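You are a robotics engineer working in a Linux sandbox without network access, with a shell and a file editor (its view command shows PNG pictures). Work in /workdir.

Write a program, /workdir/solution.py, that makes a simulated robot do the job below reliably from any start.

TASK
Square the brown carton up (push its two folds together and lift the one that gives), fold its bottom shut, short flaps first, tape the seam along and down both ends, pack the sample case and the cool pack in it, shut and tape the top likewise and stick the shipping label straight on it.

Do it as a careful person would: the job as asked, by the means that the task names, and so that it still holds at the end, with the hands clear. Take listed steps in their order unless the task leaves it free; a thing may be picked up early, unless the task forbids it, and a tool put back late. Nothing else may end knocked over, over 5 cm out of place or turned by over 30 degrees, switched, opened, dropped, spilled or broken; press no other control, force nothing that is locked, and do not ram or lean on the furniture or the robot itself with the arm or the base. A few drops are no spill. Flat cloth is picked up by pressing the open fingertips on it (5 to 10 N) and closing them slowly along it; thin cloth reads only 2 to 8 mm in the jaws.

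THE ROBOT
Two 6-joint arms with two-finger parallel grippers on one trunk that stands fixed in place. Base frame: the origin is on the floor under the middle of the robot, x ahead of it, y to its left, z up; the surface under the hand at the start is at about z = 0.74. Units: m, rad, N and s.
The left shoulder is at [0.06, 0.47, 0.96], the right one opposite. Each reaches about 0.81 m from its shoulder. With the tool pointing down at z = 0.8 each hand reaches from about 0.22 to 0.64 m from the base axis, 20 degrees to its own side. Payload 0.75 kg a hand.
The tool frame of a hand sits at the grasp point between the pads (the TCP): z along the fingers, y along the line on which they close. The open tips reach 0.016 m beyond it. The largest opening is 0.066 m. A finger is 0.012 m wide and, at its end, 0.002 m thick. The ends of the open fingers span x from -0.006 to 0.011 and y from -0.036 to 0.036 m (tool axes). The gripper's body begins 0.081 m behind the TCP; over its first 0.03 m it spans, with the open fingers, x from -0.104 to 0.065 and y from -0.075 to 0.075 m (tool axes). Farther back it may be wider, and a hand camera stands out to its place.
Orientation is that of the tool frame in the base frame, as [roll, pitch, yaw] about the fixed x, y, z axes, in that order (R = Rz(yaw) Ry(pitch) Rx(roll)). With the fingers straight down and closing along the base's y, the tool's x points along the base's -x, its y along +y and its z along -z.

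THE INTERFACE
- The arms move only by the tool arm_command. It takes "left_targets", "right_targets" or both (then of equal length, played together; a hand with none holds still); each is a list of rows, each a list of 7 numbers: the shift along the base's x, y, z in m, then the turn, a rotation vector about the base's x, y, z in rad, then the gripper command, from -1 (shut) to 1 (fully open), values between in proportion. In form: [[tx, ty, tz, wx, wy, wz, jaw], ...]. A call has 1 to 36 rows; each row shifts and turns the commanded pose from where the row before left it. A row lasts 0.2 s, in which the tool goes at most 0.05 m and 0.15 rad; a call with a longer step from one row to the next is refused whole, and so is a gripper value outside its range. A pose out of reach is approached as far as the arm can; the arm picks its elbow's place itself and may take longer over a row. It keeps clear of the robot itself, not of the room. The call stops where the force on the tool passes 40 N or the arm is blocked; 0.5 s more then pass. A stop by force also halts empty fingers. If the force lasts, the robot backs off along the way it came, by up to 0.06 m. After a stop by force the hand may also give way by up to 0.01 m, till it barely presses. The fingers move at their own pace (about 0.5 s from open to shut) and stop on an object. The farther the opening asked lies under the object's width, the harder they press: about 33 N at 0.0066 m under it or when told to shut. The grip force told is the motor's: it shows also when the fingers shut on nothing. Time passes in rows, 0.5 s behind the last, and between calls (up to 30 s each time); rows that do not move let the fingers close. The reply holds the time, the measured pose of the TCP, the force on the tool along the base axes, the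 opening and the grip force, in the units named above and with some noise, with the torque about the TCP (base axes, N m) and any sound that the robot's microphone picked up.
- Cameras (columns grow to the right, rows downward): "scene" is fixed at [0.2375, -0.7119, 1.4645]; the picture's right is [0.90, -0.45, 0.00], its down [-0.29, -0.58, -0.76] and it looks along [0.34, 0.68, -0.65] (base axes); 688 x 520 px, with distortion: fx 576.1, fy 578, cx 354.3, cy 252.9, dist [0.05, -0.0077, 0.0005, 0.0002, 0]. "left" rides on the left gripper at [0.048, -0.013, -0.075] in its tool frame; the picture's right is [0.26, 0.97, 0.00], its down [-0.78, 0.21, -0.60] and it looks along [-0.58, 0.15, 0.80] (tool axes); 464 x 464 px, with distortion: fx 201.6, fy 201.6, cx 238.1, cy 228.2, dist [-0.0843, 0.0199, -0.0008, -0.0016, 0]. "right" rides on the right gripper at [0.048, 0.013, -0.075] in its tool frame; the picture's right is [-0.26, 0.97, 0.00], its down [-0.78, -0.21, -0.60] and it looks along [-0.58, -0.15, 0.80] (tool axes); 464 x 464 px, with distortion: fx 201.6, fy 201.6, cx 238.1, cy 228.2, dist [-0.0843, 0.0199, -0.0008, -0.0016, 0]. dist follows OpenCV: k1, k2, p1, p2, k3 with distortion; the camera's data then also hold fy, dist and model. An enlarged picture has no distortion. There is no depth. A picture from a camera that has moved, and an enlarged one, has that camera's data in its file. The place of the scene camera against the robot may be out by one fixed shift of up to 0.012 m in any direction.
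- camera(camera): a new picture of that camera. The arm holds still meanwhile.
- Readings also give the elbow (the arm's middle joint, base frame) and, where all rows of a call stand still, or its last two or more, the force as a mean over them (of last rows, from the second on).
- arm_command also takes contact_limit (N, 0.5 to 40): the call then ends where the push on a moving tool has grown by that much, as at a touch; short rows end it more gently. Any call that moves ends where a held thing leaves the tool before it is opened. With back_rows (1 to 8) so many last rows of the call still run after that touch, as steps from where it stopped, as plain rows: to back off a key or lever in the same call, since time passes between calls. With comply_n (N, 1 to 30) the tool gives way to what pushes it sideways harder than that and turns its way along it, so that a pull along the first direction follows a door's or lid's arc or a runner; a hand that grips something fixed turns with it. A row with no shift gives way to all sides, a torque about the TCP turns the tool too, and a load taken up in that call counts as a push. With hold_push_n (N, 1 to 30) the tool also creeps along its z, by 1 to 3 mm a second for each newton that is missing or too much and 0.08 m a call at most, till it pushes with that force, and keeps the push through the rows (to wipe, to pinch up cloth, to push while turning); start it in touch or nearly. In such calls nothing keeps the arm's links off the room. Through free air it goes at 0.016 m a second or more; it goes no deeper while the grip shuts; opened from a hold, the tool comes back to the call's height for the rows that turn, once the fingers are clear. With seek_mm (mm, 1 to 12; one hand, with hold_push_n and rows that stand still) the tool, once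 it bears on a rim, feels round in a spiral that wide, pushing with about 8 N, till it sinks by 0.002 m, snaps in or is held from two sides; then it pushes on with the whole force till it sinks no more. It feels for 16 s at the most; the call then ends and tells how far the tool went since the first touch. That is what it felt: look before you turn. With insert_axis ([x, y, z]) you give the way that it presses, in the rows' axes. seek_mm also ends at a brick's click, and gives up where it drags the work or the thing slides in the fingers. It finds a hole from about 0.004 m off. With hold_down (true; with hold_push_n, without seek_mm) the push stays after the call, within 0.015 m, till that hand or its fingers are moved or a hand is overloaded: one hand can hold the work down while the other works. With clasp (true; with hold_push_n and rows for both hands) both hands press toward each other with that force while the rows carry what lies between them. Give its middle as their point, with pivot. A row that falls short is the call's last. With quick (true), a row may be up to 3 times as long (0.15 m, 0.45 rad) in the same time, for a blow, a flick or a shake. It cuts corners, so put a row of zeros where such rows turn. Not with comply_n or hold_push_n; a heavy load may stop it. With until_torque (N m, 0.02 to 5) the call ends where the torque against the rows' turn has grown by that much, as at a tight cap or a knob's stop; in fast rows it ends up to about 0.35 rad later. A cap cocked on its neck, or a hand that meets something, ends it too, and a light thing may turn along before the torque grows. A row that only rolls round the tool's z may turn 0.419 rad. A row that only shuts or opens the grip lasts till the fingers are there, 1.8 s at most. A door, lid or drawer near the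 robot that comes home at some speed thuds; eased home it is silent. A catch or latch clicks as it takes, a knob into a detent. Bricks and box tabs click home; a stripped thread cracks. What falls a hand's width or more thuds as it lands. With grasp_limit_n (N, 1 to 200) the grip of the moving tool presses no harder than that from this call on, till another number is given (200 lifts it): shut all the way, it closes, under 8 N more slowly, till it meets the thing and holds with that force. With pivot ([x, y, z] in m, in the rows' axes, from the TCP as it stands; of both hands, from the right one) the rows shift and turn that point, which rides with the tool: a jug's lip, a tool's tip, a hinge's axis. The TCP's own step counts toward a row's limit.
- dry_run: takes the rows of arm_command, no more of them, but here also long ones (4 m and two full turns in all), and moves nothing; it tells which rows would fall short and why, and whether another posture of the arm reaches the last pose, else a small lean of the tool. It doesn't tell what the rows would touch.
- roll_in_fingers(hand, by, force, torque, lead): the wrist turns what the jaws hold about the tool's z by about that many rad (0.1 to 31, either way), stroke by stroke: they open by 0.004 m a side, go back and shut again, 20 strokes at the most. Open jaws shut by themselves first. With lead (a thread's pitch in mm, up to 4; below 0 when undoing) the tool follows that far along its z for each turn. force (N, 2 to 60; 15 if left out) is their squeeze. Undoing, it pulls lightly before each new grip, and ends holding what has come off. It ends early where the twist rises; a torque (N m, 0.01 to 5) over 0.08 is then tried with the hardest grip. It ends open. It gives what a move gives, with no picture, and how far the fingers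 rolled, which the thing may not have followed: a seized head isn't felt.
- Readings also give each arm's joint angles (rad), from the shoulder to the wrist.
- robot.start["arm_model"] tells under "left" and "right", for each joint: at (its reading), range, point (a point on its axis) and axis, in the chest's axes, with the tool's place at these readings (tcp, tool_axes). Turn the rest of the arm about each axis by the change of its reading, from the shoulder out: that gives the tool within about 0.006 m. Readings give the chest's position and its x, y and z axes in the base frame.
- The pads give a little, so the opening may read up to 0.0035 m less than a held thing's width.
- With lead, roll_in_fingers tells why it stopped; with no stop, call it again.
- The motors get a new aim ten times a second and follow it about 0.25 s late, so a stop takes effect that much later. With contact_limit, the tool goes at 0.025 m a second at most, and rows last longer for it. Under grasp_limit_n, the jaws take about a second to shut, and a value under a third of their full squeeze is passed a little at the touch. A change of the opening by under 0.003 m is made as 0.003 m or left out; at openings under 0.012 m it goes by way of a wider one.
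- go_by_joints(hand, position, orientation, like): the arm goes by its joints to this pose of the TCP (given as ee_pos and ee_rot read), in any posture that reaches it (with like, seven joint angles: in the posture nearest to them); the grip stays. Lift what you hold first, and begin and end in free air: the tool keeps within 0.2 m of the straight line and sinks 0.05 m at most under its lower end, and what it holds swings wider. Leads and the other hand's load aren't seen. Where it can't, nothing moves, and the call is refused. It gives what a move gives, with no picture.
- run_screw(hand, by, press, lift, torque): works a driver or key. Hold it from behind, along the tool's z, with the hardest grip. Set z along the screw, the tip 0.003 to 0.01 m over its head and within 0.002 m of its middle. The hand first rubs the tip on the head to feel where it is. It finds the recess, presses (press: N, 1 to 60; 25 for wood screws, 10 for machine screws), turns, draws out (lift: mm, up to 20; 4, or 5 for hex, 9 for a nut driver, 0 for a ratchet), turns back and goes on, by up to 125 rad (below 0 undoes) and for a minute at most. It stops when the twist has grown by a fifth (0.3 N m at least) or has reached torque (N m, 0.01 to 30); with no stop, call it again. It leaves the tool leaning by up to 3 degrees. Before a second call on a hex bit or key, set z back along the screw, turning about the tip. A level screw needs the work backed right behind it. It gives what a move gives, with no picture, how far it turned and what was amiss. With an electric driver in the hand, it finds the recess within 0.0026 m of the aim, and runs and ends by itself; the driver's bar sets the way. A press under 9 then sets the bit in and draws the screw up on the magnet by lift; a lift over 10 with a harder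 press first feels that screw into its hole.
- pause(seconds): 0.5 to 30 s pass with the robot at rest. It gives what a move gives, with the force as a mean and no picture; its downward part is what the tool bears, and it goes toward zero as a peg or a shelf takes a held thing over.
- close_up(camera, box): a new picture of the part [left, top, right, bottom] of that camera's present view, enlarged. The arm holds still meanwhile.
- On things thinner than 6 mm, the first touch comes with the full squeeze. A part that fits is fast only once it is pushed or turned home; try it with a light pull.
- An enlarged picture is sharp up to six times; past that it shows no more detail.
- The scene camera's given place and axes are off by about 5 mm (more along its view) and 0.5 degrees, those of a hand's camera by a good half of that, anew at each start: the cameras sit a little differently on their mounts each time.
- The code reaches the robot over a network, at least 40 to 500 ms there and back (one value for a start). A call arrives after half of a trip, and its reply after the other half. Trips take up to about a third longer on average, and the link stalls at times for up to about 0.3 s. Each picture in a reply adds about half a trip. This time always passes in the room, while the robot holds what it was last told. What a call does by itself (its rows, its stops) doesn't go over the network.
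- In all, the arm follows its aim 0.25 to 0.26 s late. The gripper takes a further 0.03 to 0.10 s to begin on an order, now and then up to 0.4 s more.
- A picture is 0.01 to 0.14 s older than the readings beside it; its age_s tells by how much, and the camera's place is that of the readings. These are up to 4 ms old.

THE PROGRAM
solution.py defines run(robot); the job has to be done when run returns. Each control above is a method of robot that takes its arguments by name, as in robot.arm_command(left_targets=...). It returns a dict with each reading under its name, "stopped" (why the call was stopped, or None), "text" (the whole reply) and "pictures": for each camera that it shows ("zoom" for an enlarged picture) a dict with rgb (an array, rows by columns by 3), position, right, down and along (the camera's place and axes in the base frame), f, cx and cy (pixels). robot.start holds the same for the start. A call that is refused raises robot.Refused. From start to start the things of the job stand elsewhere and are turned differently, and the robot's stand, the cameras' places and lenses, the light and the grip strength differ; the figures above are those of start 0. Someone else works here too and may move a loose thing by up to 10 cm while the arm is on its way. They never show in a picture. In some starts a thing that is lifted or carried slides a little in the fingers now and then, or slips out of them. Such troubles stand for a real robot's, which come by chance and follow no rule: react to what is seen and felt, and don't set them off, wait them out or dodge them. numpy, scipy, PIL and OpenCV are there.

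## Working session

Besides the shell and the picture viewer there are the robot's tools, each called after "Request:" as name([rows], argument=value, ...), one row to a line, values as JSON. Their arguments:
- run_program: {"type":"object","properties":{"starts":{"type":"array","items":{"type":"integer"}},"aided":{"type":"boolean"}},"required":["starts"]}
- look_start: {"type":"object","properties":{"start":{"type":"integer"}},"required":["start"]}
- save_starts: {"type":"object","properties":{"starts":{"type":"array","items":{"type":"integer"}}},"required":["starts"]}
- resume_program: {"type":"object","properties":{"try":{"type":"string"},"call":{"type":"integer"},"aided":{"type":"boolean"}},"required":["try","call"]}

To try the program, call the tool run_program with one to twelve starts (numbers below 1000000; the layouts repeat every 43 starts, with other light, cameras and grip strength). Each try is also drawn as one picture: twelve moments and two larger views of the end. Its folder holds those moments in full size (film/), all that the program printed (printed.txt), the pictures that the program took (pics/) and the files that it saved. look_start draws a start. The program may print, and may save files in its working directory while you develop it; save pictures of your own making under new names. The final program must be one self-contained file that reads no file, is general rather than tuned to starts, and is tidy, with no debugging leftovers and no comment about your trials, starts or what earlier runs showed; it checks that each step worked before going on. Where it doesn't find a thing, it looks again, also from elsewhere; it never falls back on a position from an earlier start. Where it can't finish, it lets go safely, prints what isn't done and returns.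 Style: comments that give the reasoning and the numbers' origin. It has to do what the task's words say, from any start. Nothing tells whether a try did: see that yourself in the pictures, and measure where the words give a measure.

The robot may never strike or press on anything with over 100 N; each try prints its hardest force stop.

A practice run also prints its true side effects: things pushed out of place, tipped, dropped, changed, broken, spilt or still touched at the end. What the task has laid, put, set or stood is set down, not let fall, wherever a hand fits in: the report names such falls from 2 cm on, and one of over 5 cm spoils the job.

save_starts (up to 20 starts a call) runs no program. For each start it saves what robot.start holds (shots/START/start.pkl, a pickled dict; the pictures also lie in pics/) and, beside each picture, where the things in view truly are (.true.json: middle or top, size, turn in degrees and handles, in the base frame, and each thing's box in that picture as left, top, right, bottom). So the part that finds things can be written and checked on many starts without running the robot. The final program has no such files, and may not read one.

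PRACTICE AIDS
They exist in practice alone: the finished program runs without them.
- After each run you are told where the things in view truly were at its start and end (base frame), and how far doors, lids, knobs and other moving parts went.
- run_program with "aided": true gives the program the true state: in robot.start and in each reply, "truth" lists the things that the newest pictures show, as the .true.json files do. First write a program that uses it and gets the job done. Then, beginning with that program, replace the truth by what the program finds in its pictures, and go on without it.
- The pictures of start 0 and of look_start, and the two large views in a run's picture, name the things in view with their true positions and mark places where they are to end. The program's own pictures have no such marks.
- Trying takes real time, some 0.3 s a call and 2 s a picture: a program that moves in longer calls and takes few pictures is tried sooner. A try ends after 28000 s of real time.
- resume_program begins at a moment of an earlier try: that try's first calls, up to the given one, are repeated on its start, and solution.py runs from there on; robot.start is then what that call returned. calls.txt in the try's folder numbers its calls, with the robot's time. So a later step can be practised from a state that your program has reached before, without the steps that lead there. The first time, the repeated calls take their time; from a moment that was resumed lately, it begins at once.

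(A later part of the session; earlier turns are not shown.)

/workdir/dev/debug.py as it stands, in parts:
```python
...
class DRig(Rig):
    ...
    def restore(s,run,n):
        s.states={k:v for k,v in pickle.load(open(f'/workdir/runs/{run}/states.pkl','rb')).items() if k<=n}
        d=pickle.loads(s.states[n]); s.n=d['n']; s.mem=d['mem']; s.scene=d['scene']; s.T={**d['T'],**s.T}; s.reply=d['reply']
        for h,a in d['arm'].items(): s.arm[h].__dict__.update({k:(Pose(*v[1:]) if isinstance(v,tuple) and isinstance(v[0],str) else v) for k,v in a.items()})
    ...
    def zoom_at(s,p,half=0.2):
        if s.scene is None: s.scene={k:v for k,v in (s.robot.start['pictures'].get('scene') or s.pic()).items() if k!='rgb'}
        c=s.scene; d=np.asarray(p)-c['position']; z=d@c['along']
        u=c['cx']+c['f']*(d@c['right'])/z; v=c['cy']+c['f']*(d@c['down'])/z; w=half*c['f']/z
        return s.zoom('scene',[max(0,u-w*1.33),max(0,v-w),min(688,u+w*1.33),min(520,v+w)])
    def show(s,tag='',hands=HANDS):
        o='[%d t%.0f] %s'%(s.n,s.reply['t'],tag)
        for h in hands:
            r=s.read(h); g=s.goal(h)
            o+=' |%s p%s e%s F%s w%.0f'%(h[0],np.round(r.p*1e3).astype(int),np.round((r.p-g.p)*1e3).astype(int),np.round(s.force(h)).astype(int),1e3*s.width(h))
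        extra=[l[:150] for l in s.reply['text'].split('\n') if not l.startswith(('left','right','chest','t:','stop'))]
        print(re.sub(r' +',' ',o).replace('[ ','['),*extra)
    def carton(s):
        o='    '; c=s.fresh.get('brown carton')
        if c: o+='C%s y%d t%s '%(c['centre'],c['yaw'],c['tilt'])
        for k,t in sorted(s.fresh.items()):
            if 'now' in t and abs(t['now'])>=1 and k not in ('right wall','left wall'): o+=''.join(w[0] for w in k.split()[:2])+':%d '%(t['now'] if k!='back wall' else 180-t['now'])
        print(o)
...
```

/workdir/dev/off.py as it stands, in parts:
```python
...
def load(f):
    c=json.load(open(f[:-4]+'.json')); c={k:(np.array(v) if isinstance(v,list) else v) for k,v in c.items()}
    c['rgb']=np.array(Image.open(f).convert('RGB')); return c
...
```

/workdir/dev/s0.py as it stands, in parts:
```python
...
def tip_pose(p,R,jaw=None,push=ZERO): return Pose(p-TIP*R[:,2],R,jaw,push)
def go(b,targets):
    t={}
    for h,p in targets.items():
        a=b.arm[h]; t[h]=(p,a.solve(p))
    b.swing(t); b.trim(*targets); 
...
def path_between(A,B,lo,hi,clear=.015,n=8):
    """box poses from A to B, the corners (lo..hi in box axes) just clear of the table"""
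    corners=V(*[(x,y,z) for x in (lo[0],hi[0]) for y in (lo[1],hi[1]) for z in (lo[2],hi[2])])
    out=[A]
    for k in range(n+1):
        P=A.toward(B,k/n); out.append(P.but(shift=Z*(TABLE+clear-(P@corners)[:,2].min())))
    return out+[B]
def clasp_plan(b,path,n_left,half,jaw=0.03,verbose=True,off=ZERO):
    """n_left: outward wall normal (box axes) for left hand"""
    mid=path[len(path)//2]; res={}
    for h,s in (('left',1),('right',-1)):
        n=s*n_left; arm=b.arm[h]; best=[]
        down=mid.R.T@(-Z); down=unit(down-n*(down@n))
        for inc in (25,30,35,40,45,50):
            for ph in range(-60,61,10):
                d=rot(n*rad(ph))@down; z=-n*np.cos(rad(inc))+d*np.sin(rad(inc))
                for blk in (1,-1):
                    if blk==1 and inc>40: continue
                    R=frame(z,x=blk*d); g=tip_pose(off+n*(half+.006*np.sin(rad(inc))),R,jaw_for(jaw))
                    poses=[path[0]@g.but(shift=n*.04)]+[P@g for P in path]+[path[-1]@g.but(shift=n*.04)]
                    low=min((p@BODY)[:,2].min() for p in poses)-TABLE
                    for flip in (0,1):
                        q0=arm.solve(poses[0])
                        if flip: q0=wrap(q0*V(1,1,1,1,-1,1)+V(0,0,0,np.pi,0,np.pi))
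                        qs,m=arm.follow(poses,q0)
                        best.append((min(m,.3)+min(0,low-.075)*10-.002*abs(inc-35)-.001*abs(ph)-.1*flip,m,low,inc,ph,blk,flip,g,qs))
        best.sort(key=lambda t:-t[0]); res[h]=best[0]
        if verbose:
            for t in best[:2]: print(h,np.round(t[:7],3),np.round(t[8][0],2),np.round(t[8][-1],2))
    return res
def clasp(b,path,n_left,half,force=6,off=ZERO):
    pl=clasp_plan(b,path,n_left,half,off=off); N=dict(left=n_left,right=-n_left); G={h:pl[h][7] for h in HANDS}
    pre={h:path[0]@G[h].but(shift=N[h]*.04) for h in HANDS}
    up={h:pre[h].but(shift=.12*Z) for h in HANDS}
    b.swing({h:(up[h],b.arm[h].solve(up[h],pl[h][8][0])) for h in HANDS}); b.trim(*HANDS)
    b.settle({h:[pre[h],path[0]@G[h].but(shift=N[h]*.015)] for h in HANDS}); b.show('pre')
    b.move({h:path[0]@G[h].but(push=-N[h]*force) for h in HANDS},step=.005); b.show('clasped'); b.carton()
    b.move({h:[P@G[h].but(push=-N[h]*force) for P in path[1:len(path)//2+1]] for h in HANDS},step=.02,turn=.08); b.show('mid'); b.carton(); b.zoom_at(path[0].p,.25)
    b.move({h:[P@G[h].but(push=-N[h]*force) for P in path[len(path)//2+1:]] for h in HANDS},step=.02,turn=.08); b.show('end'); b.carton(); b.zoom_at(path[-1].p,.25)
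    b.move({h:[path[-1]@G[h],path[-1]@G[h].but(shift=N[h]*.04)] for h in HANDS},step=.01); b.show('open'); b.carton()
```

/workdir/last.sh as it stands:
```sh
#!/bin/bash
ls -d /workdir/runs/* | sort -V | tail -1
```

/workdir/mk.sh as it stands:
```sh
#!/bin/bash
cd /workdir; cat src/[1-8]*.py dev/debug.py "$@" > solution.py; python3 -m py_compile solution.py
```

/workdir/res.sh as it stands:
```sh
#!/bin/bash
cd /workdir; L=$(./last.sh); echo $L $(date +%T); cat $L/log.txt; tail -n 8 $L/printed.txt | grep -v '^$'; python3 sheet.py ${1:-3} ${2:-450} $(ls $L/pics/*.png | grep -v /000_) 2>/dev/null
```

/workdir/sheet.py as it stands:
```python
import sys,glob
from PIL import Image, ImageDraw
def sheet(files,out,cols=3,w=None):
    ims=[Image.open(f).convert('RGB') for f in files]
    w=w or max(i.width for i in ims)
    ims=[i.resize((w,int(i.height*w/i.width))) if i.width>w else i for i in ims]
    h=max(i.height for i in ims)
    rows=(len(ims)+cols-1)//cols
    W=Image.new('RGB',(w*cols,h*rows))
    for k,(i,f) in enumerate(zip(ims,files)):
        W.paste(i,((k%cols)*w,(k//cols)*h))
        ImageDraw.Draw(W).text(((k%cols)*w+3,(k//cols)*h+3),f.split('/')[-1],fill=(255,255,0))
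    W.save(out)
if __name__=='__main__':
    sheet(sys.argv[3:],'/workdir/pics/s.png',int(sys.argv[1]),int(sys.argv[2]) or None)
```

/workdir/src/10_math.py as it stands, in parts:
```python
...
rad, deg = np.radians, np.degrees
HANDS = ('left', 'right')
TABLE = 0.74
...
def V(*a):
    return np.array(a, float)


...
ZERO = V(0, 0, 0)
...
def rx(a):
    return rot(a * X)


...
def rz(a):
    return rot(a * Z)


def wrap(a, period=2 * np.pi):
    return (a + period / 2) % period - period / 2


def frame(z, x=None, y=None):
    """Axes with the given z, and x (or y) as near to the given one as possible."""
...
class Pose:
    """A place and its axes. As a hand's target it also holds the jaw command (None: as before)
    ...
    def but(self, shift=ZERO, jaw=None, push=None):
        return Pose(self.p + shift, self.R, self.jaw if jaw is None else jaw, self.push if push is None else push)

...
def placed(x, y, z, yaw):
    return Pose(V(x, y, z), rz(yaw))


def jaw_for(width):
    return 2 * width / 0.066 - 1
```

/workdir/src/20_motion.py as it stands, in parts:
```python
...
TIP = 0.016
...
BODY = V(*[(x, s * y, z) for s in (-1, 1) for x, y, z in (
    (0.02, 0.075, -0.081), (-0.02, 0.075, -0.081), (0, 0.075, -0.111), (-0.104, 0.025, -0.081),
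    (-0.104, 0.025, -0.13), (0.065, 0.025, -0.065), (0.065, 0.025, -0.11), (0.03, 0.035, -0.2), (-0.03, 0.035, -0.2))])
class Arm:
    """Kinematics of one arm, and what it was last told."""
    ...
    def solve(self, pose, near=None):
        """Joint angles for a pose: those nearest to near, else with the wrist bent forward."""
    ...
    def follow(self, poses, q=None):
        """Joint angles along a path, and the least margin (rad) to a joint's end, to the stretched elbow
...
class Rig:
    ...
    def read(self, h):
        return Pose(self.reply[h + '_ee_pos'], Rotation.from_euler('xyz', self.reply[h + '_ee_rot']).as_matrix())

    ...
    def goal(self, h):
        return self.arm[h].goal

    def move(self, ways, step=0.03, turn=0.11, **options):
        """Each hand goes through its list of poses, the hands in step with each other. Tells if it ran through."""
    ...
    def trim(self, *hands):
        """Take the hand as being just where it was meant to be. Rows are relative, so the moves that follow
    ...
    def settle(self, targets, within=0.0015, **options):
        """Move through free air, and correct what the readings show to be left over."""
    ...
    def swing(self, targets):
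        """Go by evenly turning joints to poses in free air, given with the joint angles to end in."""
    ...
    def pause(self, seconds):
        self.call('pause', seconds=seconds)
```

```bash
cd /workdir && ./res.sh
```

```text
/workdir/runs/024_start24 07:24:26
left [ 0.128  0.286  0.062 35.    30.     1.     0.   ] [ 0.78  0.58  1.93  2.01  0.56 -2.76] [ 0.4   0.89  1.44  1.33  1.61 -0.99]
left [ 0.081  0.229  0.064 40.    30.     1.     0.   ] [ 0.81  0.55  1.91  1.88  0.45 -2.62] [ 0.41  0.93  1.34  1.27  1.67 -0.94]
right [  0.222   0.362   0.072  50.    -20.     -1.      0.   ] [ 0.18  0.22  2.51  1.77  0.63 -0.04] [0.26 0.83 1.41 0.95 1.77 2.02]
right [  0.188   0.363   0.068  50.    -10.     -1.      0.   ] [ 0.2   0.24  2.6   2.13  0.7  -0.49] [0.27 0.73 1.49 0.91 1.65 1.92]
[24 t59] pre |l p[370 7 826] e[3 0 1] F[0 -1 2] w30 |r p[366 -273 827] e[1 0 0] F[-1 0 -4] w30
[25 t60] clasped |l p[369 -8 827] e[1 0 2] F[-5 14 6] w30 |r p[366 -263 825] e[2 -5 -2] F[-5 -12 3] w30
    C[0.375, -0.133, 0.742] y-90 t0 bw:90 
[26 t64] mid |l p[377 26 906] e[-7 -7 1] F[-6 4 0] w30 |r p[381 -206 911] e[-3 10 3] F[-5 -3 0] w30
    C[0.327, -0.104, 0.846] y-104 t48 bw:116 
[28 t67] end |l p[393 66 870] e[-6 -10 3] F[-4 5 3] w30 |r p[396 -162 873] e[-6 12 3] F[-6 -4 3] w30
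    C[0.317, -0.049, 0.864] y-114 t90 bw:116 
[30 t69] open |l p[396 117 862] e[-3 1 -4] F[6 -3 -5] w30 |r p[403 -214 867] e[1 0 -3] F[7 1 -4] w30
    C[0.323, -0.032, 0.864] y-109 t90 bw:97 
    C[0.323, -0.032, 0.864] y-109 t90 bw:97 
brown carton {'centre': [0.323, -0.032, 0.864], 'yaw': -109.0, 'tilt': 90}
sample case {'centre': [0.414, 0.22, 0.771], 'yaw': -90.0, 'tilt': 0}
inside {'top': [0.393, -0.057, 0.909], 'yaw': -109.0}
cool pack {'centre': [0.31, 0.22, 0.761], 'yaw': -90.0, 'tilt': 0}
shipping label {'centre': [0.536, 0.19, 0.815], 'yaw': -90.0, 'tilt': 0}
left bottom flap {'centre': [0.432, 0.053, 0.948], 'axis': [0.98, -0.2, 0.0], 'pivot': [0.432, 0.053, 0.911]}
right bottom flap {'centre': [0.361, -0.148, 0.948], 'axis': [-0.98, 0.2, 0.0], 'pivot': [0.361, -0.148, 0.911]}
left wall {'centre': [0.432, 0.053, 0.864], 'axis': [0.0, 0.0, 1.0], 'pivot': [0.502, 0.037, 0.864]}
right wall {'centre': [0.361, -0.148, 0.864], 'axis': [0.0, 0.0, 1.0], 'pivot': [0.29, -0.132, 0.864]}
back bottom flap {'centre': [0.469, -0.063, 0.952], 'axis': [-0.33, -0.94, 0.0], 'pivot': [0.469, -0.063, 0.915]}
front bottom flap {'centre': [0.323, -0.032, 0.952], 'axis': [0.33, 0.94, 0.0], 'pivot': [0.323, -0.032, 0.915]}
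back wall {'centre': [0.469, -0.063, 0.864], 'axis': [0.0, 0.0, 1.0], 'pivot': [0.432, -0.161, 0.864]}
left top flap {'centre': [0.432, 0.053, 0.78], 'axis': [-0.98, 0.2, 0.0], 'pivot': [0.432, 0.053, 0.817]}
right top flap {'centre': [0.361, -0.148, 0.78], 'axis': [0.98, -0.2, 0.0], 'pivot': [0.361, -0.148, 0.817]}
cold goods tray {'centre': [0.362, 0.22, 0.748], 'yaw': -90.0, 'tilt': 0}
red tape gun {'centre': [0.407, -0.4, 0.769], 'yaw': 0.0, 'tilt': 0}
```

View /workdir/pics/s.png

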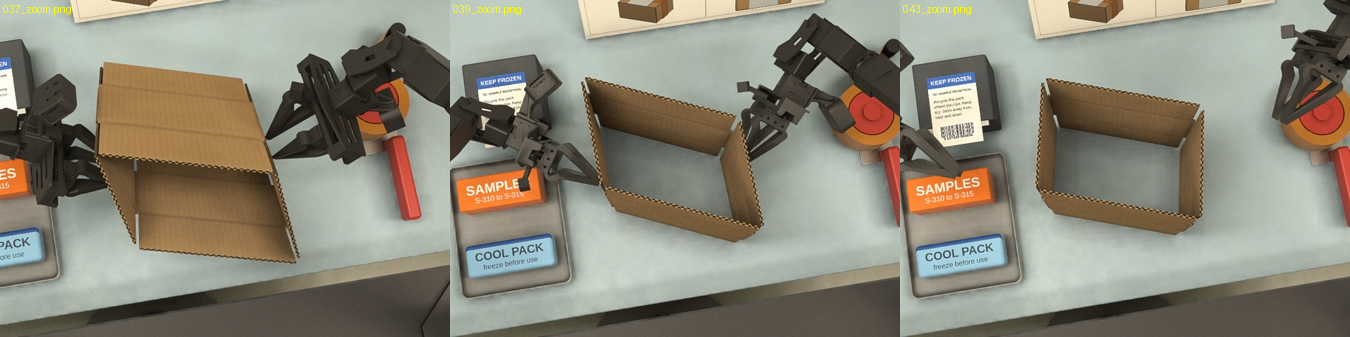

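```bash
cd /workdir && cat > dev/e10.py <<'EOF'
def main(b):
    b.restore('023_start24',20)
    A=Pose(V(.37,-.134,.816),rz(rad(-90)))
    Bp=Pose(V(.39,-.05,TABLE+.1245),rz(rad(-90))@rx(rad(-90)))
    e=V(.109,.1245,.076); path=path_between(A,Bp,-e,e); n_left=-X; force=2.5
    pl=clasp_plan(b,path,n_left,.109); N=dict(left=n_left,right=-n_left); G={h:pl[h][7] for h in HANDS}
    pre={h:path[0]@G[h].but(shift=N[h]*.04) for h in HANDS}
    up={h:pre[h].but(shift=.12*Z) for h in HANDS}
    b.swing({h:(up[h],b.arm[h].solve(up[h],pl[h][8][0])) for h in HANDS}); b.trim(*HANDS)
    b.settle({h:[pre[h],path[0]@G[h].but(shift=N[h]*.015)] for h in HANDS}); b.show('pre')
    def rel():
        print('     ',[(h,np.round(1e3*(b.read(h)@(TIP*Z)-V(*b.fresh[h+' wall']['centre'])))) for h in HANDS if h+' wall' in b.fresh])
    rel()
    for P in path:
        b.move({h:P@G[h].but(push=-N[h]*force) for h in HANDS},step=.01,turn=.08); b.show(''); b.carton(); rel()
    b.zoom_at(Bp.p,.25)
    b.move({h:[path[-1]@G[h],path[-1]@G[h].but(shift=N[h]*.04)] for h in HANDS},step=.01); b.show('open'); b.carton()
    b.move({h:b.goal(h).but(shift=V(0,.05*b.arm[h].side,.15)) for h in HANDS}); b.carton(); b.zoom_at(Bp.p,.25)
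EOF
./mk.sh dev/s0.py dev/e10.py
```

```text
(no output)
```

Request:
resume_program(try="023_start24", call=20, aided=true)

```text
start 24: the program ran to its end; ended at 76 s after 19 calls; force stops 0; side effects: none; picture: runs/025_start24/film.png
truly, at the start (base frame, m): brown carton middle [0.367, -0.028, 0.742], turned -90.0 degrees; sample case middle [0.414, 0.22, 0.771], turned -90.0 degrees; brown carton inside top [0.322, -0.028, 0.816], turned -90.0 degrees; cool pack middle [0.31, 0.22, 0.761], turned -90.0 degrees; shipping label middle [0.536, 0.19, 0.815], turned -90.0 degrees; brown carton left wall middle [0.367, 0.005, 0.748], turned to 2.0 degrees (shut 90.0, open 0.0); brown carton left bottom flap middle [0.283, 0.005, 0.748], turned to 0.0 degrees (shut 90.0, open 0.0); brown carton front bottom flap middle [0.279, -0.028, 0.742], turned to 0.0 degrees (shut 90.0, open 0.0); brown carton back wall middle [0.367, -0.173, 0.751], turned to 178.0 degrees (shut 90.0, open 0.0); brown carton left top flap middle [0.451, 0.005, 0.748], turned to 0.0 degrees (shut 90.0, open 0.0); brown carton back bottom flap middle [0.279, -0.173, 0.751], turned to 0.0 degrees (shut 90.0, open 0.0); brown carton front top flap middle [0.455, -0.028, 0.742], turned to 0.0 degrees (shut 90.0, open 0.0); brown carton back top flap middle [0.455, -0.173, 0.751], turned to 0.0 degrees (shut 90.0, open 0.0); cold goods tray middle [0.362, 0.22, 0.748], turned -90.0 degrees; label feeder middle [0.562, 0.19, 0.777], turned -90.0 degrees; red tape gun middle [0.407, -0.4, 0.769], turned 0.0 degrees
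truly, at the end (base frame, m): brown carton middle [0.381, -0.079, 0.742], turned -91.0 degrees; sample case middle [0.414, 0.22, 0.771], turned -90.0 degrees; cool pack middle [0.31, 0.22, 0.761], turned -90.0 degrees; shipping label middle [0.536, 0.19, 0.815], turned -90.0 degrees; brown carton right wall middle [0.38, -0.184, 0.816], turned to 91.7 degrees (shut 90.0, open 0.0); brown carton right top flap middle [0.464, -0.184, 0.816], turned to -0.0 degrees (shut 90.0, open 0.0); brown carton back wall middle [0.381, -0.074, 0.89], turned to 88.3 degrees (shut 90.0, open 0.0); brown carton back top flap middle [0.469, -0.075, 0.89], turned to 0.0 degrees (shut 90.0, open 0.0); brown carton right bottom flap middle [0.296, -0.183, 0.816], turned to -0.0 degrees (shut 90.0, open 0.0); brown carton left wall middle [0.382, 0.03, 0.816], turned to 91.7 degrees (shut 90.0, open 0.0); brown carton left top flap middle [0.466, 0.029, 0.816], turned to -0.0 degrees (shut 90.0, open 0.0); brown carton back bottom flap middle [0.293, -0.074, 0.89], turned to 0.0 degrees (shut 90.0, open 0.0); brown carton left bottom flap middle [0.298, 0.031, 0.816], turned to -0.0 degrees (shut 90.0, open 0.0); cold goods tray middle [0.362, 0.22, 0.748], turned -90.0 degrees; red tape gun middle [0.407, -0.4, 0.769], turned 0.0 degrees; label feeder middle [0.562, 0.19, 0.777], turned -90.0 degrees
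truly, parts that move: brown carton left wall turns from 90 (shut) to 0 (open) degrees: 2 at the start, 2 to 106 on the way, 91.7 at the end; brown carton left bottom flap turns from 90 (shut) to 0 (open) degrees: 0 at the start, 0 to 0 on the way, -0 at the end; brown carton front bottom flap turns from 90 (shut) to 0 (open) degrees: 0 at the start, 0 to 0.1 on the way, 0.1 at the end; brown carton back wall turns from 90 (shut) to 0 (open) degrees: 178 at the start, 74 to 178 on the way, 88.3 at the end; brown carton left top flap turns from 90 (shut) to 0 (open) degrees: 0 at the start, 0 to 0 on the way, -0 at the end; brown carton back bottom flap turns from 90 (shut) to 0 (open) degrees: 0 at the start, 0 to 0 on the way, 0 at the end; brown carton front top flap turns from 90 (shut) to 0 (open) degrees: 0 at the start, 0 to 0.4 on the way, 0.4 at the end; brown carton back top flap turns from 90 (shut) to 0 (open) degrees: 0 at the start, 0 to 0 on the way, 0 at the end
```

```bash
cd /workdir && ./res.sh
```

```text
/workdir/runs/025_start24 07:26:09
left [ 0.128  0.286  0.062 35.    30.     1.     0.   ] [ 0.78  0.58  1.93  2.01  0.56 -2.76] [ 0.4   0.89  1.44  1.33  1.61 -0.99]
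left [ 0.081  0.229  0.064 40.    30.     1.     0.   ] [ 0.81  0.55  1.91  1.88  0.45 -2.62] [ 0.41  0.93  1.34  1.27  1.67 -0.94]
right [  0.222   0.362   0.072  50.    -20.     -1.      0.   ] [ 0.18  0.22  2.51  1.77  0.63 -0.04] [0.26 0.83 1.41 0.95 1.77 2.02]
right [  0.188   0.363   0.068  50.    -10.     -1.      0.   ] [ 0.2   0.24  2.6   2.13  0.7  -0.49] [0.27 0.73 1.49 0.91 1.65 1.92]
[24 t59] pre |l p[368 9 823] e[0 3 -2] F[0 -2 1] w30 |r p[362 -272 828] e[-3 0 0] F[3 2 -4] w30
      [('left', array([ 0., 23., -2.])), ('right', array([ -2., -22.,   1.]))]
[25 t60] |l p[365 -7 825] e[-3 1 0] F[-4 10 3] w30 |r p[363 -262 826] e[-2 -4 -1] F[-4 -5 2] w30
    bw:91 
      [('left', array([-6.,  4., -0.])), ('right', array([ -3., -13.,  -1.]))]
[26 t61] |l p[366 -7 834] e[-2 2 -6] F[2 -1 -5] w30 |r p[365 -261 842] e[0 -3 0] F[-1 -5 -4] w30
    bw:93 
      [('left', array([-6.,  3., -0.])), ('right', array([ -4., -13.,  15.]))]
[27 t63] |l p[368 2 857] e[-4 0 -6] F[-1 1 -4] w30 |r p[368 -246 866] e[-1 1 1] F[0 -3 -5] w30
    bw:102 
      [('left', array([-4.,  4., -4.])), ('right', array([ 2., -9., 34.]))]
[28 t64] |l p[374 12 877] e[-2 -1 -5] F[-1 0 -4] w30 |r p[372 -235 886] e[-3 1 1] F[-4 -2 0] w30
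    bw:103 
      [('left', array([-5.,  4., -4.])), ('right', array([ -7., -14.,  58.]))]
[29 t65] |l p[377 22 894] e[-4 -1 -2] F[-5 4 0] w30 |r p[376 -223 901] e[-4 4 2] F[-4 -2 0] w30
    bw:100 
      [('left', array([-4.,  3., 15.])), ('right', array([ -4., -12.,  73.]))]
[30 t66] |l p[380 32 904] e[-4 -2 -1] F[-5 3 1] w30 |r p[381 -212 910] e[-3 4 2] F[-4 -2 1] w30
    bw:86 
      [('left', array([-4.,  0., 80.])), ('right', array([-2., -5., 82.]))]
[31 t68] |l p[385 41 908] e[-3 -3 0] F[-4 3 1] w30 |r p[386 -201 914] e[-3 4 2] F[-6 -2 1] w30
    bw:89 
      [('left', array([-1.,  6., 85.])), ('right', array([ 0.,  1., 87.]))]
[32 t69] |l p[390 52 905] e[-3 -2 0] F[-6 3 2] w30 |r p[390 -188 914] e[-4 6 6] F[-5 -1 4] w30
    bw:94 
      [('left', array([ 2., 11., 83.])), ('right', array([ 2.,  7., 89.]))]
[33 t70] |l p[397 67 897] e[2 2 1] F[-6 6 3] w30 |r p[395 -179 906] e[-2 5 7] F[-6 -4 6] w29
    bw:101 
      [('left', array([ 6., 17., 79.])), ('right', array([ 6.,  8., 84.]))]
[34 t71] |l p[400 76 882] e[1 0 0] F[-5 4 2] w30 |r p[399 -174 887] e[-2 0 2] F[-6 -4 2] w30
    bw:104 
      [('left', array([ 9., 18., 66.])), ('right', array([ 8.,  5., 68.]))]
[35 t72] |l p[402 77 871] e[3 1 4] F[-10 8 8] w30 |r p[400 -173 873] e[-1 1 3] F[-2 -5 3] w30
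    bw:106 
      [('left', array([11., 16., 55.])), ('right', array([ 9.,  3., 54.]))]
[37 t74] open |l p[390 107 868] e[-9 -9 1] F[3 -6 2] w30 |r p[397 -214 866] e[-4 0 -3] F[6 2 -4] w30
    C[0.381, -0.079, 0.742] y-91 t0 bw:91 
    C[0.381, -0.079, 0.742] y-91 t0 bw:91 
```

```bash
cd /workdir && cat > dev/e10.py <<'EOF'
def main(b):
    b.restore('023_start24',20)
    A=Pose(V(.37,-.134,.816),rz(rad(-90)))
    N=dict(left=-X,right=X)
    def rel():
        print('     ',[(h,np.round(1e3*(b.read(h)@(TIP*Z)-V(*b.fresh[h+' wall']['centre'])))) for h in HANDS if h+' wall' in b.fresh])
    first=True
    for inc,hz,force,jaw in ((30,0,6,.03),(30,.05,6,.06),(5,.055,8,.06)):
        print('=====',inc,hz,force)
        G={h:tip_pose(hz*Z+N[h]*(.109+.006*np.sin(rad(inc))),frame(-N[h]*np.cos(rad(inc))-Z*np.sin(rad(inc)),x=-Z),jaw_for(jaw)) for h in HANDS}
        pre={h:A@G[h].but(shift=N[h]*.04) for h in HANDS}
        if first: go(b,{h:pre[h].but(shift=.12*Z) for h in HANDS}); first=False
        b.settle({h:[pre[h],A@G[h].but(shift=N[h]*.015)] for h in HANDS}); b.show('pre'); rel()
        for dz in (0,.01,.03,.05,.05):
            b.move({h:(A@G[h].but(push=-N[h]*force)).but(shift=dz*Z) for h in HANDS},step=.01); b.show(str(dz)); b.carton(); rel()
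        b.pause(4); rel(); b.zoom_at(A.p,.25)
        b.move({h:(A@G[h].but(push=-N[h]*force)) for h in HANDS},step=.01); rel()
        b.move({h:[A@G[h],pre[h]] for h in HANDS},step=.01); b.carton()
        c=b.fresh['back wall']['centre']; A=Pose(V(c[0],c[1],.816),A.R)
EOF
./mk.sh dev/s0.py dev/e10.py
```

```text
(no output)
```

Request:
resume_program(try="023_start24", call=20, aided=true)

```text
start 24: the program ran to its end; ended at 105 s after 36 calls; force stops 0; side effects: none; picture: runs/026_start24/film.png
truly, at the start (base frame, m): brown carton middle [0.367, -0.028, 0.742], turned -90.0 degrees; sample case middle [0.414, 0.22, 0.771], turned -90.0 degrees; brown carton inside top [0.322, -0.028, 0.816], turned -90.0 degrees; cool pack middle [0.31, 0.22, 0.761], turned -90.0 degrees; shipping label middle [0.536, 0.19, 0.815], turned -90.0 degrees; brown carton left wall middle [0.367, 0.005, 0.748], turned to 2.0 degrees (shut 90.0, open 0.0); brown carton left bottom flap middle [0.283, 0.005, 0.748], turned to 0.0 degrees (shut 90.0, open 0.0); brown carton front bottom flap middle [0.279, -0.028, 0.742], turned to 0.0 degrees (shut 90.0, open 0.0); brown carton back wall middle [0.367, -0.173, 0.751], turned to 178.0 degrees (shut 90.0, open 0.0); brown carton left top flap middle [0.451, 0.005, 0.748], turned to 0.0 degrees (shut 90.0, open 0.0); brown carton back bottom flap middle [0.279, -0.173, 0.751], turned to 0.0 degrees (shut 90.0, open 0.0); brown carton front top flap middle [0.455, -0.028, 0.742], turned to 0.0 degrees (shut 90.0, open 0.0); brown carton back top flap middle [0.455, -0.173, 0.751], turned to 0.0 degrees (shut 90.0, open 0.0); cold goods tray middle [0.362, 0.22, 0.748], turned -90.0 degrees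; label feeder middle [0.562, 0.19, 0.777], turned -90.0 degrees; red tape gun middle [0.407, -0.4, 0.769], turned 0.0 degrees
truly, at the end (base frame, m): brown carton middle [0.383, -0.144, 0.742], turned -89.0 degrees; sample case middle [0.414, 0.22, 0.771], turned -90.0 degrees; cool pack middle [0.31, 0.22, 0.761], turned -90.0 degrees; shipping label middle [0.536, 0.19, 0.815], turned -90.0 degrees; brown carton left wall middle [0.381, -0.043, 0.816], turned to 85.4 degrees (shut 90.0, open 0.0); brown carton right wall middle [0.385, -0.256, 0.816], turned to 85.4 degrees (shut 90.0, open 0.0); brown carton right bottom flap middle [0.301, -0.258, 0.816], turned to -0.0 degrees (shut 90.0, open 0.0); brown carton left top flap middle [0.464, -0.041, 0.816], turned to 0.0 degrees (shut 90.0, open 0.0); brown carton left bottom flap middle [0.297, -0.044, 0.816], turned to 0.0 degrees (shut 90.0, open 0.0); brown carton right top flap middle [0.468, -0.255, 0.816], turned to -0.0 degrees (shut 90.0, open 0.0); red tape gun middle [0.407, -0.4, 0.769], turned 0.0 degrees; brown carton back wall middle [0.383, -0.155, 0.89], turned to 94.6 degrees (shut 90.0, open 0.0); brown carton back bottom flap middle [0.295, -0.157, 0.89], turned to 0.0 degrees (shut 90.0, open 0.0); brown carton back top flap middle [0.47, -0.154, 0.89], turned to 0.0 degrees (shut 90.0, open 0.0); brown carton front top flap middle [0.47, -0.142, 0.742], turned to 0.1 degrees (shut 90.0, open 0.0); brown carton front bottom flap middle [0.295, -0.145, 0.743], turned to 1.2 degrees (shut 90.0, open 0.0)
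truly, parts that move: brown carton left wall turns from 90 (shut) to 0 (open) degrees: 2 at the start, 2 to 91.7 on the way, 85.4 at the end; brown carton left bottom flap turns from 90 (shut) to 0 (open) degrees: 0 at the start, 0 to 0 on the way, 0 at the end; brown carton front bottom flap turns from 90 (shut) to 0 (open) degrees: 0 at the start, 0 to 1.2 on the way, 1.2 at the end; brown carton back wall turns from 90 (shut) to 0 (open) degrees: 178 at the start, 88.3 to 178 on the way, 94.6 at the end; brown carton left top flap turns from 90 (shut) to 0 (open) degrees: 0 at the start, 0 to 0 on the way, 0 at the end; brown carton back bottom flap turns from 90 (shut) to 0 (open) degrees: 0 at the start, 0 to 0 on the way, 0 at the end; brown carton front top flap turns from 90 (shut) to 0 (open) degrees: 0 at the start, 0 to 0.1 on the way, 0.1 at the end; brown carton back top flap turns from 90 (shut) to 0 (open) degrees: 0 at the start, 0 to 0 on the way, 0 at the end
```

```bash
cd /workdir && ./res.sh
```

```text
/workdir/runs/026_start24 07:29:05
===== 30 0 6
[24 t60] pre |l p[371 6 824] e[1 -1 0] F[0 -1 2] w30 |r p[368 -275 822] e[-2 0 -2] F[2 0 -3] w30
      [('left', array([ 1., 19.,  0.])), ('right', array([ -0., -21.,  -2.]))]
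[25 t61] 0 |l p[364 -11 825] e[-6 -3 1] F[-5 14 4] w30 |r p[368 -262 824] e[-2 -2 0] F[-3 -8 3] w30
    bw:88 
      [('left', array([-9.,  3.,  1.])), ('right', array([-6., -6., -0.]))]
[26 t62] 0.01 |l p[364 -11 828] e[-7 -3 -6] F[2 1 -5] w30 |r p[369 -261 835] e[-1 -1 1] F[3 -5 -5] w30
    bw:81 
      [('left', array([-10.,   2.,   1.])), ('right', array([-5., -6., -0.]))]
[27 t63] 0.03 |l p[364 -10 847] e[-6 -2 -7] F[4 0 -4] w30 |r p[368 -260 854] e[-2 0 0] F[4 -5 -5] w30
    bw:77 
      [('left', array([-9.,  2.,  1.])), ('right', array([-5., -6., -0.]))]
[28 t64] 0.05 |l p[362 -10 864] e[-8 -2 -10] F[0 2 -5] w30 |r p[367 -260 875] e[-3 0 1] F[3 -4 -4] w30
    bw:77 
      [('left', array([-9.,  2.,  1.])), ('right', array([-5., -7., -0.]))]
[29 t65] 0.05 |l p[362 -10 864] e[-8 -2 -10] F[1 3 -4] w30 |r p[367 -260 875] e[-3 0 1] F[5 -5 -4] w30
    bw:77 
      [('left', array([-9.,  2.,  1.])), ('right', array([-5., -7., -1.]))]
      [('left', array([-9.,  2.,  1.])), ('right', array([-4., -6., -0.]))]
      [('left', array([-10.,   2.,   1.])), ('right', array([-5., -6., -1.]))]
    C[0.375, -0.114, 0.742] y-90 t0 bw:75 
===== 30 0.05 6
[36 t76] pre |l p[375 -11 874] e[0 -1 0] F[0 1 0] w60 |r p[375 -293 873] e[0 -1 -1] F[-2 1 1] w60
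      [('left', array([ 0.,  1., 52.])), ('right', array([  0., -39.,  52.]))]
[37 t77] 0 |l p[370 -30 879] e[-5 -5 5] F[-2 6 1] w60 |r p[373 -273 874] e[-2 4 0] F[-1 -4 0] w60
    C[0.378, -0.114, 0.75] y-90 t5 bw:68 
      [('left', array([ -7., -15.,  57.])), ('right', array([ -5., -17.,  36.]))]
[38 t78] 0.01 |l p[368 -33 883] e[-7 -8 -1] F[1 2 -4] w60 |r p[372 -272 884] e[-3 5 0] F[0 -2 -3] w60
    C[0.378, -0.118, 0.761] y-90 t9 bw:65 
      [('left', array([ -9., -15.,  58.])), ('right', array([ -4., -15.,  28.]))]
[39 t79] 0.03 |l p[366 -32 902] e[-9 -7 -2] F[2 2 -4] w60 |r p[371 -271 903] e[-4 6 -1] F[-1 -2 -4] w60
    C[0.391, -0.119, 0.778] y-92 t13 bw:65 
      [('left', array([-17., -14.,  61.])), ('right', array([ -7., -14.,  29.]))]
[40 t80] 0.05 |l p[366 -32 921] e[-10 -7 -3] F[0 2 -3] w60 |r p[369 -270 923] e[-6 6 -1] F[-1 -2 -4] w60
    C[0.39, -0.117, 0.798] y-92 t13 bw:64 
      [('left', array([-17., -15.,  61.])), ('right', array([ -7., -15.,  30.]))]
[41 t81] 0.05 |l p[366 -32 922] e[-10 -7 -2] F[0 1 -4] w60 |r p[370 -270 923] e[-6 6 -1] F[0 -3 -3] w60
    C[0.391, -0.118, 0.798] y-92 t13 bw:64 
      [('left', array([-18., -15.,  62.])), ('right', array([ -7., -15.,  30.]))]
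      [('left', array([-21., -16.,  63.])), ('right', array([ -5., -14.,  30.]))]
      [('left', array([ -6., -23.,  61.])), ('right', array([ -5., -20.,  29.]))]
    bw:67 fb:1 
===== 5 0.055 8
[47 t91] pre |l p[376 -14 872] e[1 0 0] F[-3 2 3] w60 |r p[374 -295 872] e[-1 1 -1] F[1 1 0] w60
      [('left', array([ 3., -9., 59.])), ('right', array([ -3., -45.,  60.]))]
[48 t93] 0 |l p[374 -30 874] e[-1 0 2] F[-5 17 5] w60 |r p[376 -282 872] e[1 -2 -1] F[2 -12 -2] w60
    bw:68 fb:1 
      [('left', array([ -5., -23.,  61.])), ('right', array([ -6., -29.,  60.]))]
[49 t94] 0.01 |l p[374 -30 879] e[-1 0 -4] F[4 4 -4] w60 |r p[375 -281 880] e[0 -1 -2] F[4 -9 -5] w60
    bw:74 fb:1 
      [('left', array([ -5., -16.,  63.])), ('right', array([ -7., -21.,  63.]))]
[50 t94] 0.03 |l p[373 -29 894] e[-2 0 -8] F[4 2 -6] w60 |r p[375 -280 899] e[0 1 -3] F[3 -6 -4] w60
    bw:84 fb:1 
      [('left', array([-5., -4., 64.])), ('right', array([ -6., -10.,  65.]))]
[51 t96] 0.05 |l p[373 -29 916] e[-2 0 -7] F[4 3 -6] w60 |r p[375 -279 921] e[0 1 -1] F[4 -7 -3] w60
    bw:84 fb:1 
      [('left', array([-4., -4., 64.])), ('right', array([-6., -9., 65.]))]
[52 t96] 0.05 |l p[372 -29 916] e[-3 0 -7] F[5 2 -5] w60 |r p[374 -279 921] e[-1 1 -1] F[4 -7 -4] w60
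    bw:84 fb:1 
      [('left', array([-5., -4., 64.])), ('right', array([-7., -9., 65.]))]
      [('left', array([-5., -4., 64.])), ('right', array([ -6., -10.,  66.]))]
      [('left', array([-5., -5., 64.])), ('right', array([-6., -9., 57.]))]
    C[0.383, -0.144, 0.742] y-89 t0 bw:85 
```

View /workdir/pics/s.png

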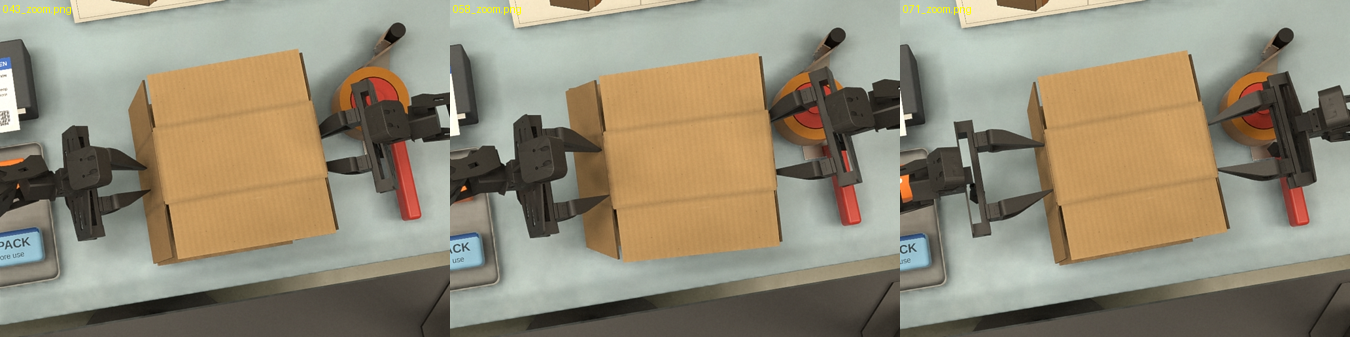

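```bash
cd /workdir
cat > dev/t2.py <<'EOF'
import sys,pickle,json
src=''.join(open(f).read() for f in ['src/10_math.py','src/20_motion.py','dev/s0.py']); exec(src)
np.set_printoptions(precision=2,suppress=True,linewidth=200)
arm={h:Arm(h) for h in HANDS}
def best(h,path,cands):
    out=[]
    for tag,g,back in cands:
        poses=[path[0]@g.but(shift=back)]+[P@g for P in path]+[path[-1]@g.but(shift=back)]
        low=min((p@BODY)[:,2].min() for p in poses)-TABLE
        for flip in (0,1):
            q0=arm[h].solve(poses[0])
            if flip: q0=wrap(q0*V(1,1,1,1,-1,1)+V(0,0,0,np.pi,0,np.pi))
            qs,m=arm[h].follow(poses,q0)
            wx=min((p@(-.2*Z))[0] for p in poses)
            out.append((min(m,.3)+min(0,low-.07)*10,round(m,2),round(low,3),round(wx,2),tag,flip))
    return max(out,key=lambda t:t[0])[1:]
def pinch(s):
    c=[]
    for a in (30,35,40,45,50,55):
        for blk in (1,-1):
            z=V(0,np.cos(rad(a)),-np.sin(rad(a))); c.append(((a,blk),Pose(V(s*.105,-.105,0),frame(z,y=blk*X)),-z*.05))
    return c
def clasp45(s):
    c=[]; n=s*X
    for inc in (20,30,40,50):
        for ph in (35,45,55,70):
            d=rx(rad(ph))@-Z; z=-n*np.cos(rad(inc))+d*np.sin(rad(inc))
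            for blk in (1,-1):
                if blk==1 and inc>40: continue
                c.append(((inc,ph,blk),tip_pose(n*.112+.015*Z,frame(z,x=blk*d)),n*.04))
    return c
e=V(.109,.1245,.076)
for s in range(0,43,2):
    T={t['name']:t for t in json.load(open(f'shots/{s}/pics/000_scene.true.json'))['things']}
    c=T.get('brown carton')
    if not c: continue
    C=placed(*c['centre'][:2],TABLE,rad(c['yaw'])); A=Pose(C@V(.09,0,.076),C.R)
    o='%2d %s %d'%(s,A.p[:2],c['yaw'])
    Bp=Pose(V(.35,-.02,TABLE+.1245),rz(rad(-90))@rx(rad(-90))); path=path_between(A,Bp,-e,e,n=5)
    print(o,'P',best('left',path,pinch(-1)),best('right',path,pinch(1)),'C',best('left',path,clasp45(-1)),best('right',path,clasp45(1)))
EOF
python3 dev/t2.py | sed 's/np.float64//g; s/[()]//g'
```

```text
 0 [ 0.38 -0.14] -80 P -0.25, 0.076, 0.09, 45, -1, 0 0.0, 0.06, 0.09, 35, -1, 0 C 0.26, 0.064, 0.26, 30, 35, 1, 1 0.34, 0.079, 0.35, 40, 35, 1, 1
 2 [ 0.47 -0.17] -90 P -0.25, 0.076, 0.19, 45, -1, 0 0.1, 0.052, 0.15, 30, -1, 0 C 0.34, 0.064, 0.41, 30, 35, 1, 1 0.34, 0.079, 0.39, 40, 35, 1, 1
 6 [ 0.46 -0.23] -59 P -0.25, 0.076, 0.16, 45, -1, 0 0.0, 0.06, 0.24, 35, -1, 1 C 0.22, 0.071, 0.21, 40, 45, 1, 0 0.34, 0.079, 0.48, 40, 35, 1, 1
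 8 [ 0.44 -0.14] -115 P -0.25, 0.076, 0.23, 45, -1, 0 0.1, 0.052, 0.1, 30, -1, 0 C 0.3, 0.079, 0.48, 40, 35, 1, 0 0.39, 0.064, 0.24, 30, 35, 1, 1
12 [ 0.46 -0.19] -93 P -0.25, 0.076, 0.19, 45, -1, 0 0.08, 0.052, 0.14, 30, -1, 0 C 0.33, 0.064, 0.42, 30, 35, 1, 1 0.34, 0.079, 0.37, 40, 35, 1, 1
14 [ 0.44 -0.12] -53 P -0.25, 0.076, 0.15, 45, -1, 0 0.0, 0.06, 0.25, 35, -1, 1 C 0.15, 0.071, 0.17, 40, 45, 1, 0 0.34, 0.079, 0.48, 40, 35, 1, 1
16 [ 0.41 -0.24] -77 P -0.25, 0.076, 0.12, 45, -1, 0 0.0, 0.06, 0.14, 35, -1, 1 C 0.33, 0.049, 0.29, 20, 35, 1, 1 0.34, 0.079, 0.4, 40, 35, 1, 1
18 [ 0.44 -0.22] -70 P -0.25, 0.076, 0.14, 45, -1, 0 0.0, 0.06, 0.18, 35, -1, 1 C 0.27, 0.048, 0.27, 20, 45, 1, 1 0.34, 0.079, 0.46, 40, 35, 1, 1
20 [ 0.39 -0.18] -60 P -0.25, 0.076, 0.1, 45, -1, 0 0.0, 0.06, 0.18, 35, -1, 1 C 0.13, 0.071, 0.15, 40, 45, 1, 0 0.34, 0.079, 0.46, 40, 35, 1, 1
22 [ 0.35 -0.2 ] -85 P -0.25, 0.071, 0.08, 50, 1, 0 -0.11, 0.068, 0.06, 40, -1, 0 C 0.24, 0.064, 0.26, 30, 35, 1, 1 0.34, 0.079, 0.3, 40, 35, 1, 1
24 [ 0.37 -0.12] -90 P -0.25, 0.076, 0.09, 45, -1, 0 0.1, 0.052, 0.05, 30, -1, 0 C 0.44, 0.064, 0.31, 30, 35, 1, 1 0.34, 0.079, 0.29, 40, 35, 1, 1
26 [ 0.39 -0.22] -97 P -0.25, 0.083, 0.16, 55, 1, 0 0.0, 0.06, 0.07, 35, -1, 0 C 0.33, 0.064, 0.36, 30, 35, 1, 1 0.34, 0.079, 0.27, 40, 35, 1, 1
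28 [ 0.42 -0.17] -90 P -0.25, 0.076, 0.14, 45, -1, 0 0.0, 0.06, 0.11, 35, -1, 0 C 0.34, 0.064, 0.36, 30, 35, 1, 1 0.34, 0.079, 0.34, 40, 35, 1, 1
30 [ 0.46 -0.14] -62 P -0.25, 0.076, 0.16, 45, -1, 0 0.0, 0.06, 0.24, 35, -1, 1 C 0.3, 0.049, 0.26, 20, 35, 1, 1 0.34, 0.079, 0.48, 40, 35, 1, 1
32 [ 0.44 -0.16] -63 P -0.25, 0.076, 0.14, 45, -1, 0 0.0, 0.06, 0.21, 35, -1, 1 C 0.31, 0.049, 0.24, 20, 35, 1, 1 0.34, 0.079, 0.48, 40, 35, 1, 1
34 [ 0.47 -0.23] -82 P -0.25, 0.076, 0.18, 45, -1, 0 -0.01, 0.06, 0.18, 35, -1, 0 C 0.16, 0.06, 0.35, 30, 45, 1, 1 0.34, 0.079, 0.43, 40, 35, 1, 1
36 [ 0.39 -0.25] -83 P -0.25, 0.076, 0.09, 45, -1, 0 -0.11, 0.068, 0.1, 40, -1, 0 C 0.34, 0.049, 0.3, 20, 35, 1, 1 0.34, 0.079, 0.34, 40, 35, 1, 1
38 [ 0.4  -0.17] -53 P -0.25, 0.076, 0.11, 45, -1, 0 0.0, 0.06, 0.21, 35, -1, 1 C 0.21, 0.079, 0.14, 40, 35, 1, 0 0.34, 0.079, 0.48, 40, 35, 1, 1
40 [ 0.37 -0.17] -90 P -0.25, 0.076, 0.09, 45, -1, 0 0.0, 0.06, 0.06, 35, -1, 0 C 0.36, 0.064, 0.31, 30, 35, 1, 1 0.34, 0.079, 0.29, 40, 35, 1, 1
42 [ 0.37 -0.17] -90 P -0.25, 0.076, 0.09, 45, -1, 0 0.0, 0.06, 0.06, 35, -1, 0 C 0.36, 0.064, 0.31, 30, 35, 1, 1 0.34, 0.079, 0.29, 40, 35, 1, 1
```

```bash
cd /workdir && python3 - <<'EOF'
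s=open('dev/s0.py').read()
s=s.replace("def clasp_plan(b,path,n_left,half,jaw=0.03,verbose=True,off=ZERO):","def clasp_plan(b,path,n_left,half,jaw=0.064,verbose=True,off=ZERO,phs=(-10,0,10)):").replace("for ph in range(-60,61,10):","for ph in phs:")
s=s.replace("def clasp(b,path,n_left,half,force=6,off=ZERO):\n    pl=clasp_plan(b,path,n_left,half,off=off)","def clasp(b,path,n_left,half,force=6,off=ZERO,**kw):\n    pl=clasp_plan(b,path,n_left,half,off=off,**kw)")
open('dev/s0.py','w').write(s)
EOF
cat > dev/e10.py <<'EOF'
def main(b):
    b.restore('023_start24',20)
    A=Pose(V(.37,-.134,.816),rz(rad(-90)))
    Bp=Pose(V(.39,-.03,TABLE+.1245),rz(rad(-90))@rx(rad(-90)))
    e=V(.109,.1245,.076)
    clasp(b,path_between(A,Bp,-e,e),-X,.109,off=.012*Z)
    b.move({h:b.goal(h).but(shift=V(0,.05*b.arm[h].side,.15)) for h in HANDS}); b.carton(); b.zoom_at(Bp.p,.25)
    for k,t in b.fresh.items(): 
        if k in ('brown carton','inside','left wall','right wall'): print(k,{a:v for a,v in t.items() if a in('centre','yaw','tilt','pivot','top')})
EOF
./mk.sh dev/s0.py dev/e10.py
```

```text
(no output)
```

Request:
resume_program(try="023_start24", call=20, aided=true)

```text
start 24: the program ran to its end; ended at 73 s after 13 calls; force stops 0; side effects: none; picture: runs/027_start24/film.png
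truly, at the start (base frame, m): brown carton middle [0.367, -0.028, 0.742], turned -90.0 degrees; sample case middle [0.414, 0.22, 0.771], turned -90.0 degrees; brown carton inside top [0.322, -0.028, 0.816], turned -90.0 degrees; cool pack middle [0.31, 0.22, 0.761], turned -90.0 degrees; shipping label middle [0.536, 0.19, 0.815], turned -90.0 degrees; brown carton left wall middle [0.367, 0.005, 0.748], turned to 2.0 degrees (shut 90.0, open 0.0); brown carton left bottom flap middle [0.283, 0.005, 0.748], turned to 0.0 degrees (shut 90.0, open 0.0); brown carton front bottom flap middle [0.279, -0.028, 0.742], turned to 0.0 degrees (shut 90.0, open 0.0); brown carton back wall middle [0.367, -0.173, 0.751], turned to 178.0 degrees (shut 90.0, open 0.0); brown carton left top flap middle [0.451, 0.005, 0.748], turned to 0.0 degrees (shut 90.0, open 0.0); brown carton back bottom flap middle [0.279, -0.173, 0.751], turned to 0.0 degrees (shut 90.0, open 0.0); brown carton front top flap middle [0.455, -0.028, 0.742], turned to 0.0 degrees (shut 90.0, open 0.0); brown carton back top flap middle [0.455, -0.173, 0.751], turned to 0.0 degrees (shut 90.0, open 0.0); cold goods tray middle [0.362, 0.22, 0.748], turned -90.0 degrees; label feeder middle [0.562, 0.19, 0.777], turned -90.0 degrees; red tape gun middle [0.407, -0.4, 0.769], turned 0.0 degrees
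truly, at the end (base frame, m): brown carton middle [0.283, -0.016, 0.864], turned -108.0 degrees; sample case middle [0.414, 0.22, 0.771], turned -90.0 degrees; brown carton inside top [0.354, -0.039, 0.909], turned -108.0 degrees; cool pack middle [0.31, 0.22, 0.761], turned -90.0 degrees; shipping label middle [0.536, 0.19, 0.815], turned -90.0 degrees; brown carton left bottom flap middle [0.388, 0.073, 0.948], turned to -0.0 degrees (shut 90.0, open 0.0); brown carton right bottom flap middle [0.324, -0.131, 0.948], turned to -0.0 degrees (shut 90.0, open 0.0); brown carton left wall middle [0.388, 0.073, 0.864], turned to 97.7 degrees (shut 90.0, open 0.0); brown carton right wall middle [0.324, -0.131, 0.864], turned to 97.7 degrees (shut 90.0, open 0.0); brown carton back bottom flap middle [0.429, -0.042, 0.952], turned to 0.0 degrees (shut 90.0, open 0.0); brown carton front bottom flap middle [0.283, -0.016, 0.952], turned to 0.1 degrees (shut 90.0, open 0.0); brown carton back wall middle [0.429, -0.042, 0.864], turned to 82.3 degrees (shut 90.0, open 0.0); brown carton left top flap middle [0.388, 0.073, 0.78], turned to -0.0 degrees (shut 90.0, open 0.0); brown carton right top flap middle [0.324, -0.131, 0.78], turned to -0.0 degrees (shut 90.0, open 0.0); cold goods tray middle [0.362, 0.22, 0.748], turned -90.0 degrees; label feeder middle [0.562, 0.19, 0.777], turned -90.0 degrees
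truly, parts that move: brown carton left wall turns from 90 (shut) to 0 (open) degrees: 2 at the start, 2 to 113.5 on the way, 97.7 at the end; brown carton left bottom flap turns from 90 (shut) to 0 (open) degrees: 0 at the start, 0 to 0 on the way, -0 at the end; brown carton front bottom flap turns from 90 (shut) to 0 (open) degrees: 0 at the start, 0 to 0.1 on the way, 0.1 at the end; brown carton back wall turns from 90 (shut) to 0 (open) degrees: 178 at the start, 66.5 to 178 on the way, 82.3 at the end; brown carton left top flap turns from 90 (shut) to 0 (open) degrees: 0 at the start, 0 to 0 on the way, -0 at the end; brown carton back bottom flap turns from 90 (shut) to 0 (open) degrees: 0 at the start, 0 to 0 on the way, 0 at the end; brown carton front top flap turns from 90 (shut) to 0 (open) degrees: 0 at the start, 0 to 1.9 on the way, 1.9 at the end; brown carton back top flap turns from 90 (shut) to 0 (open) degrees: 0 at the start, 0 to 0 on the way, 0 at the end
```

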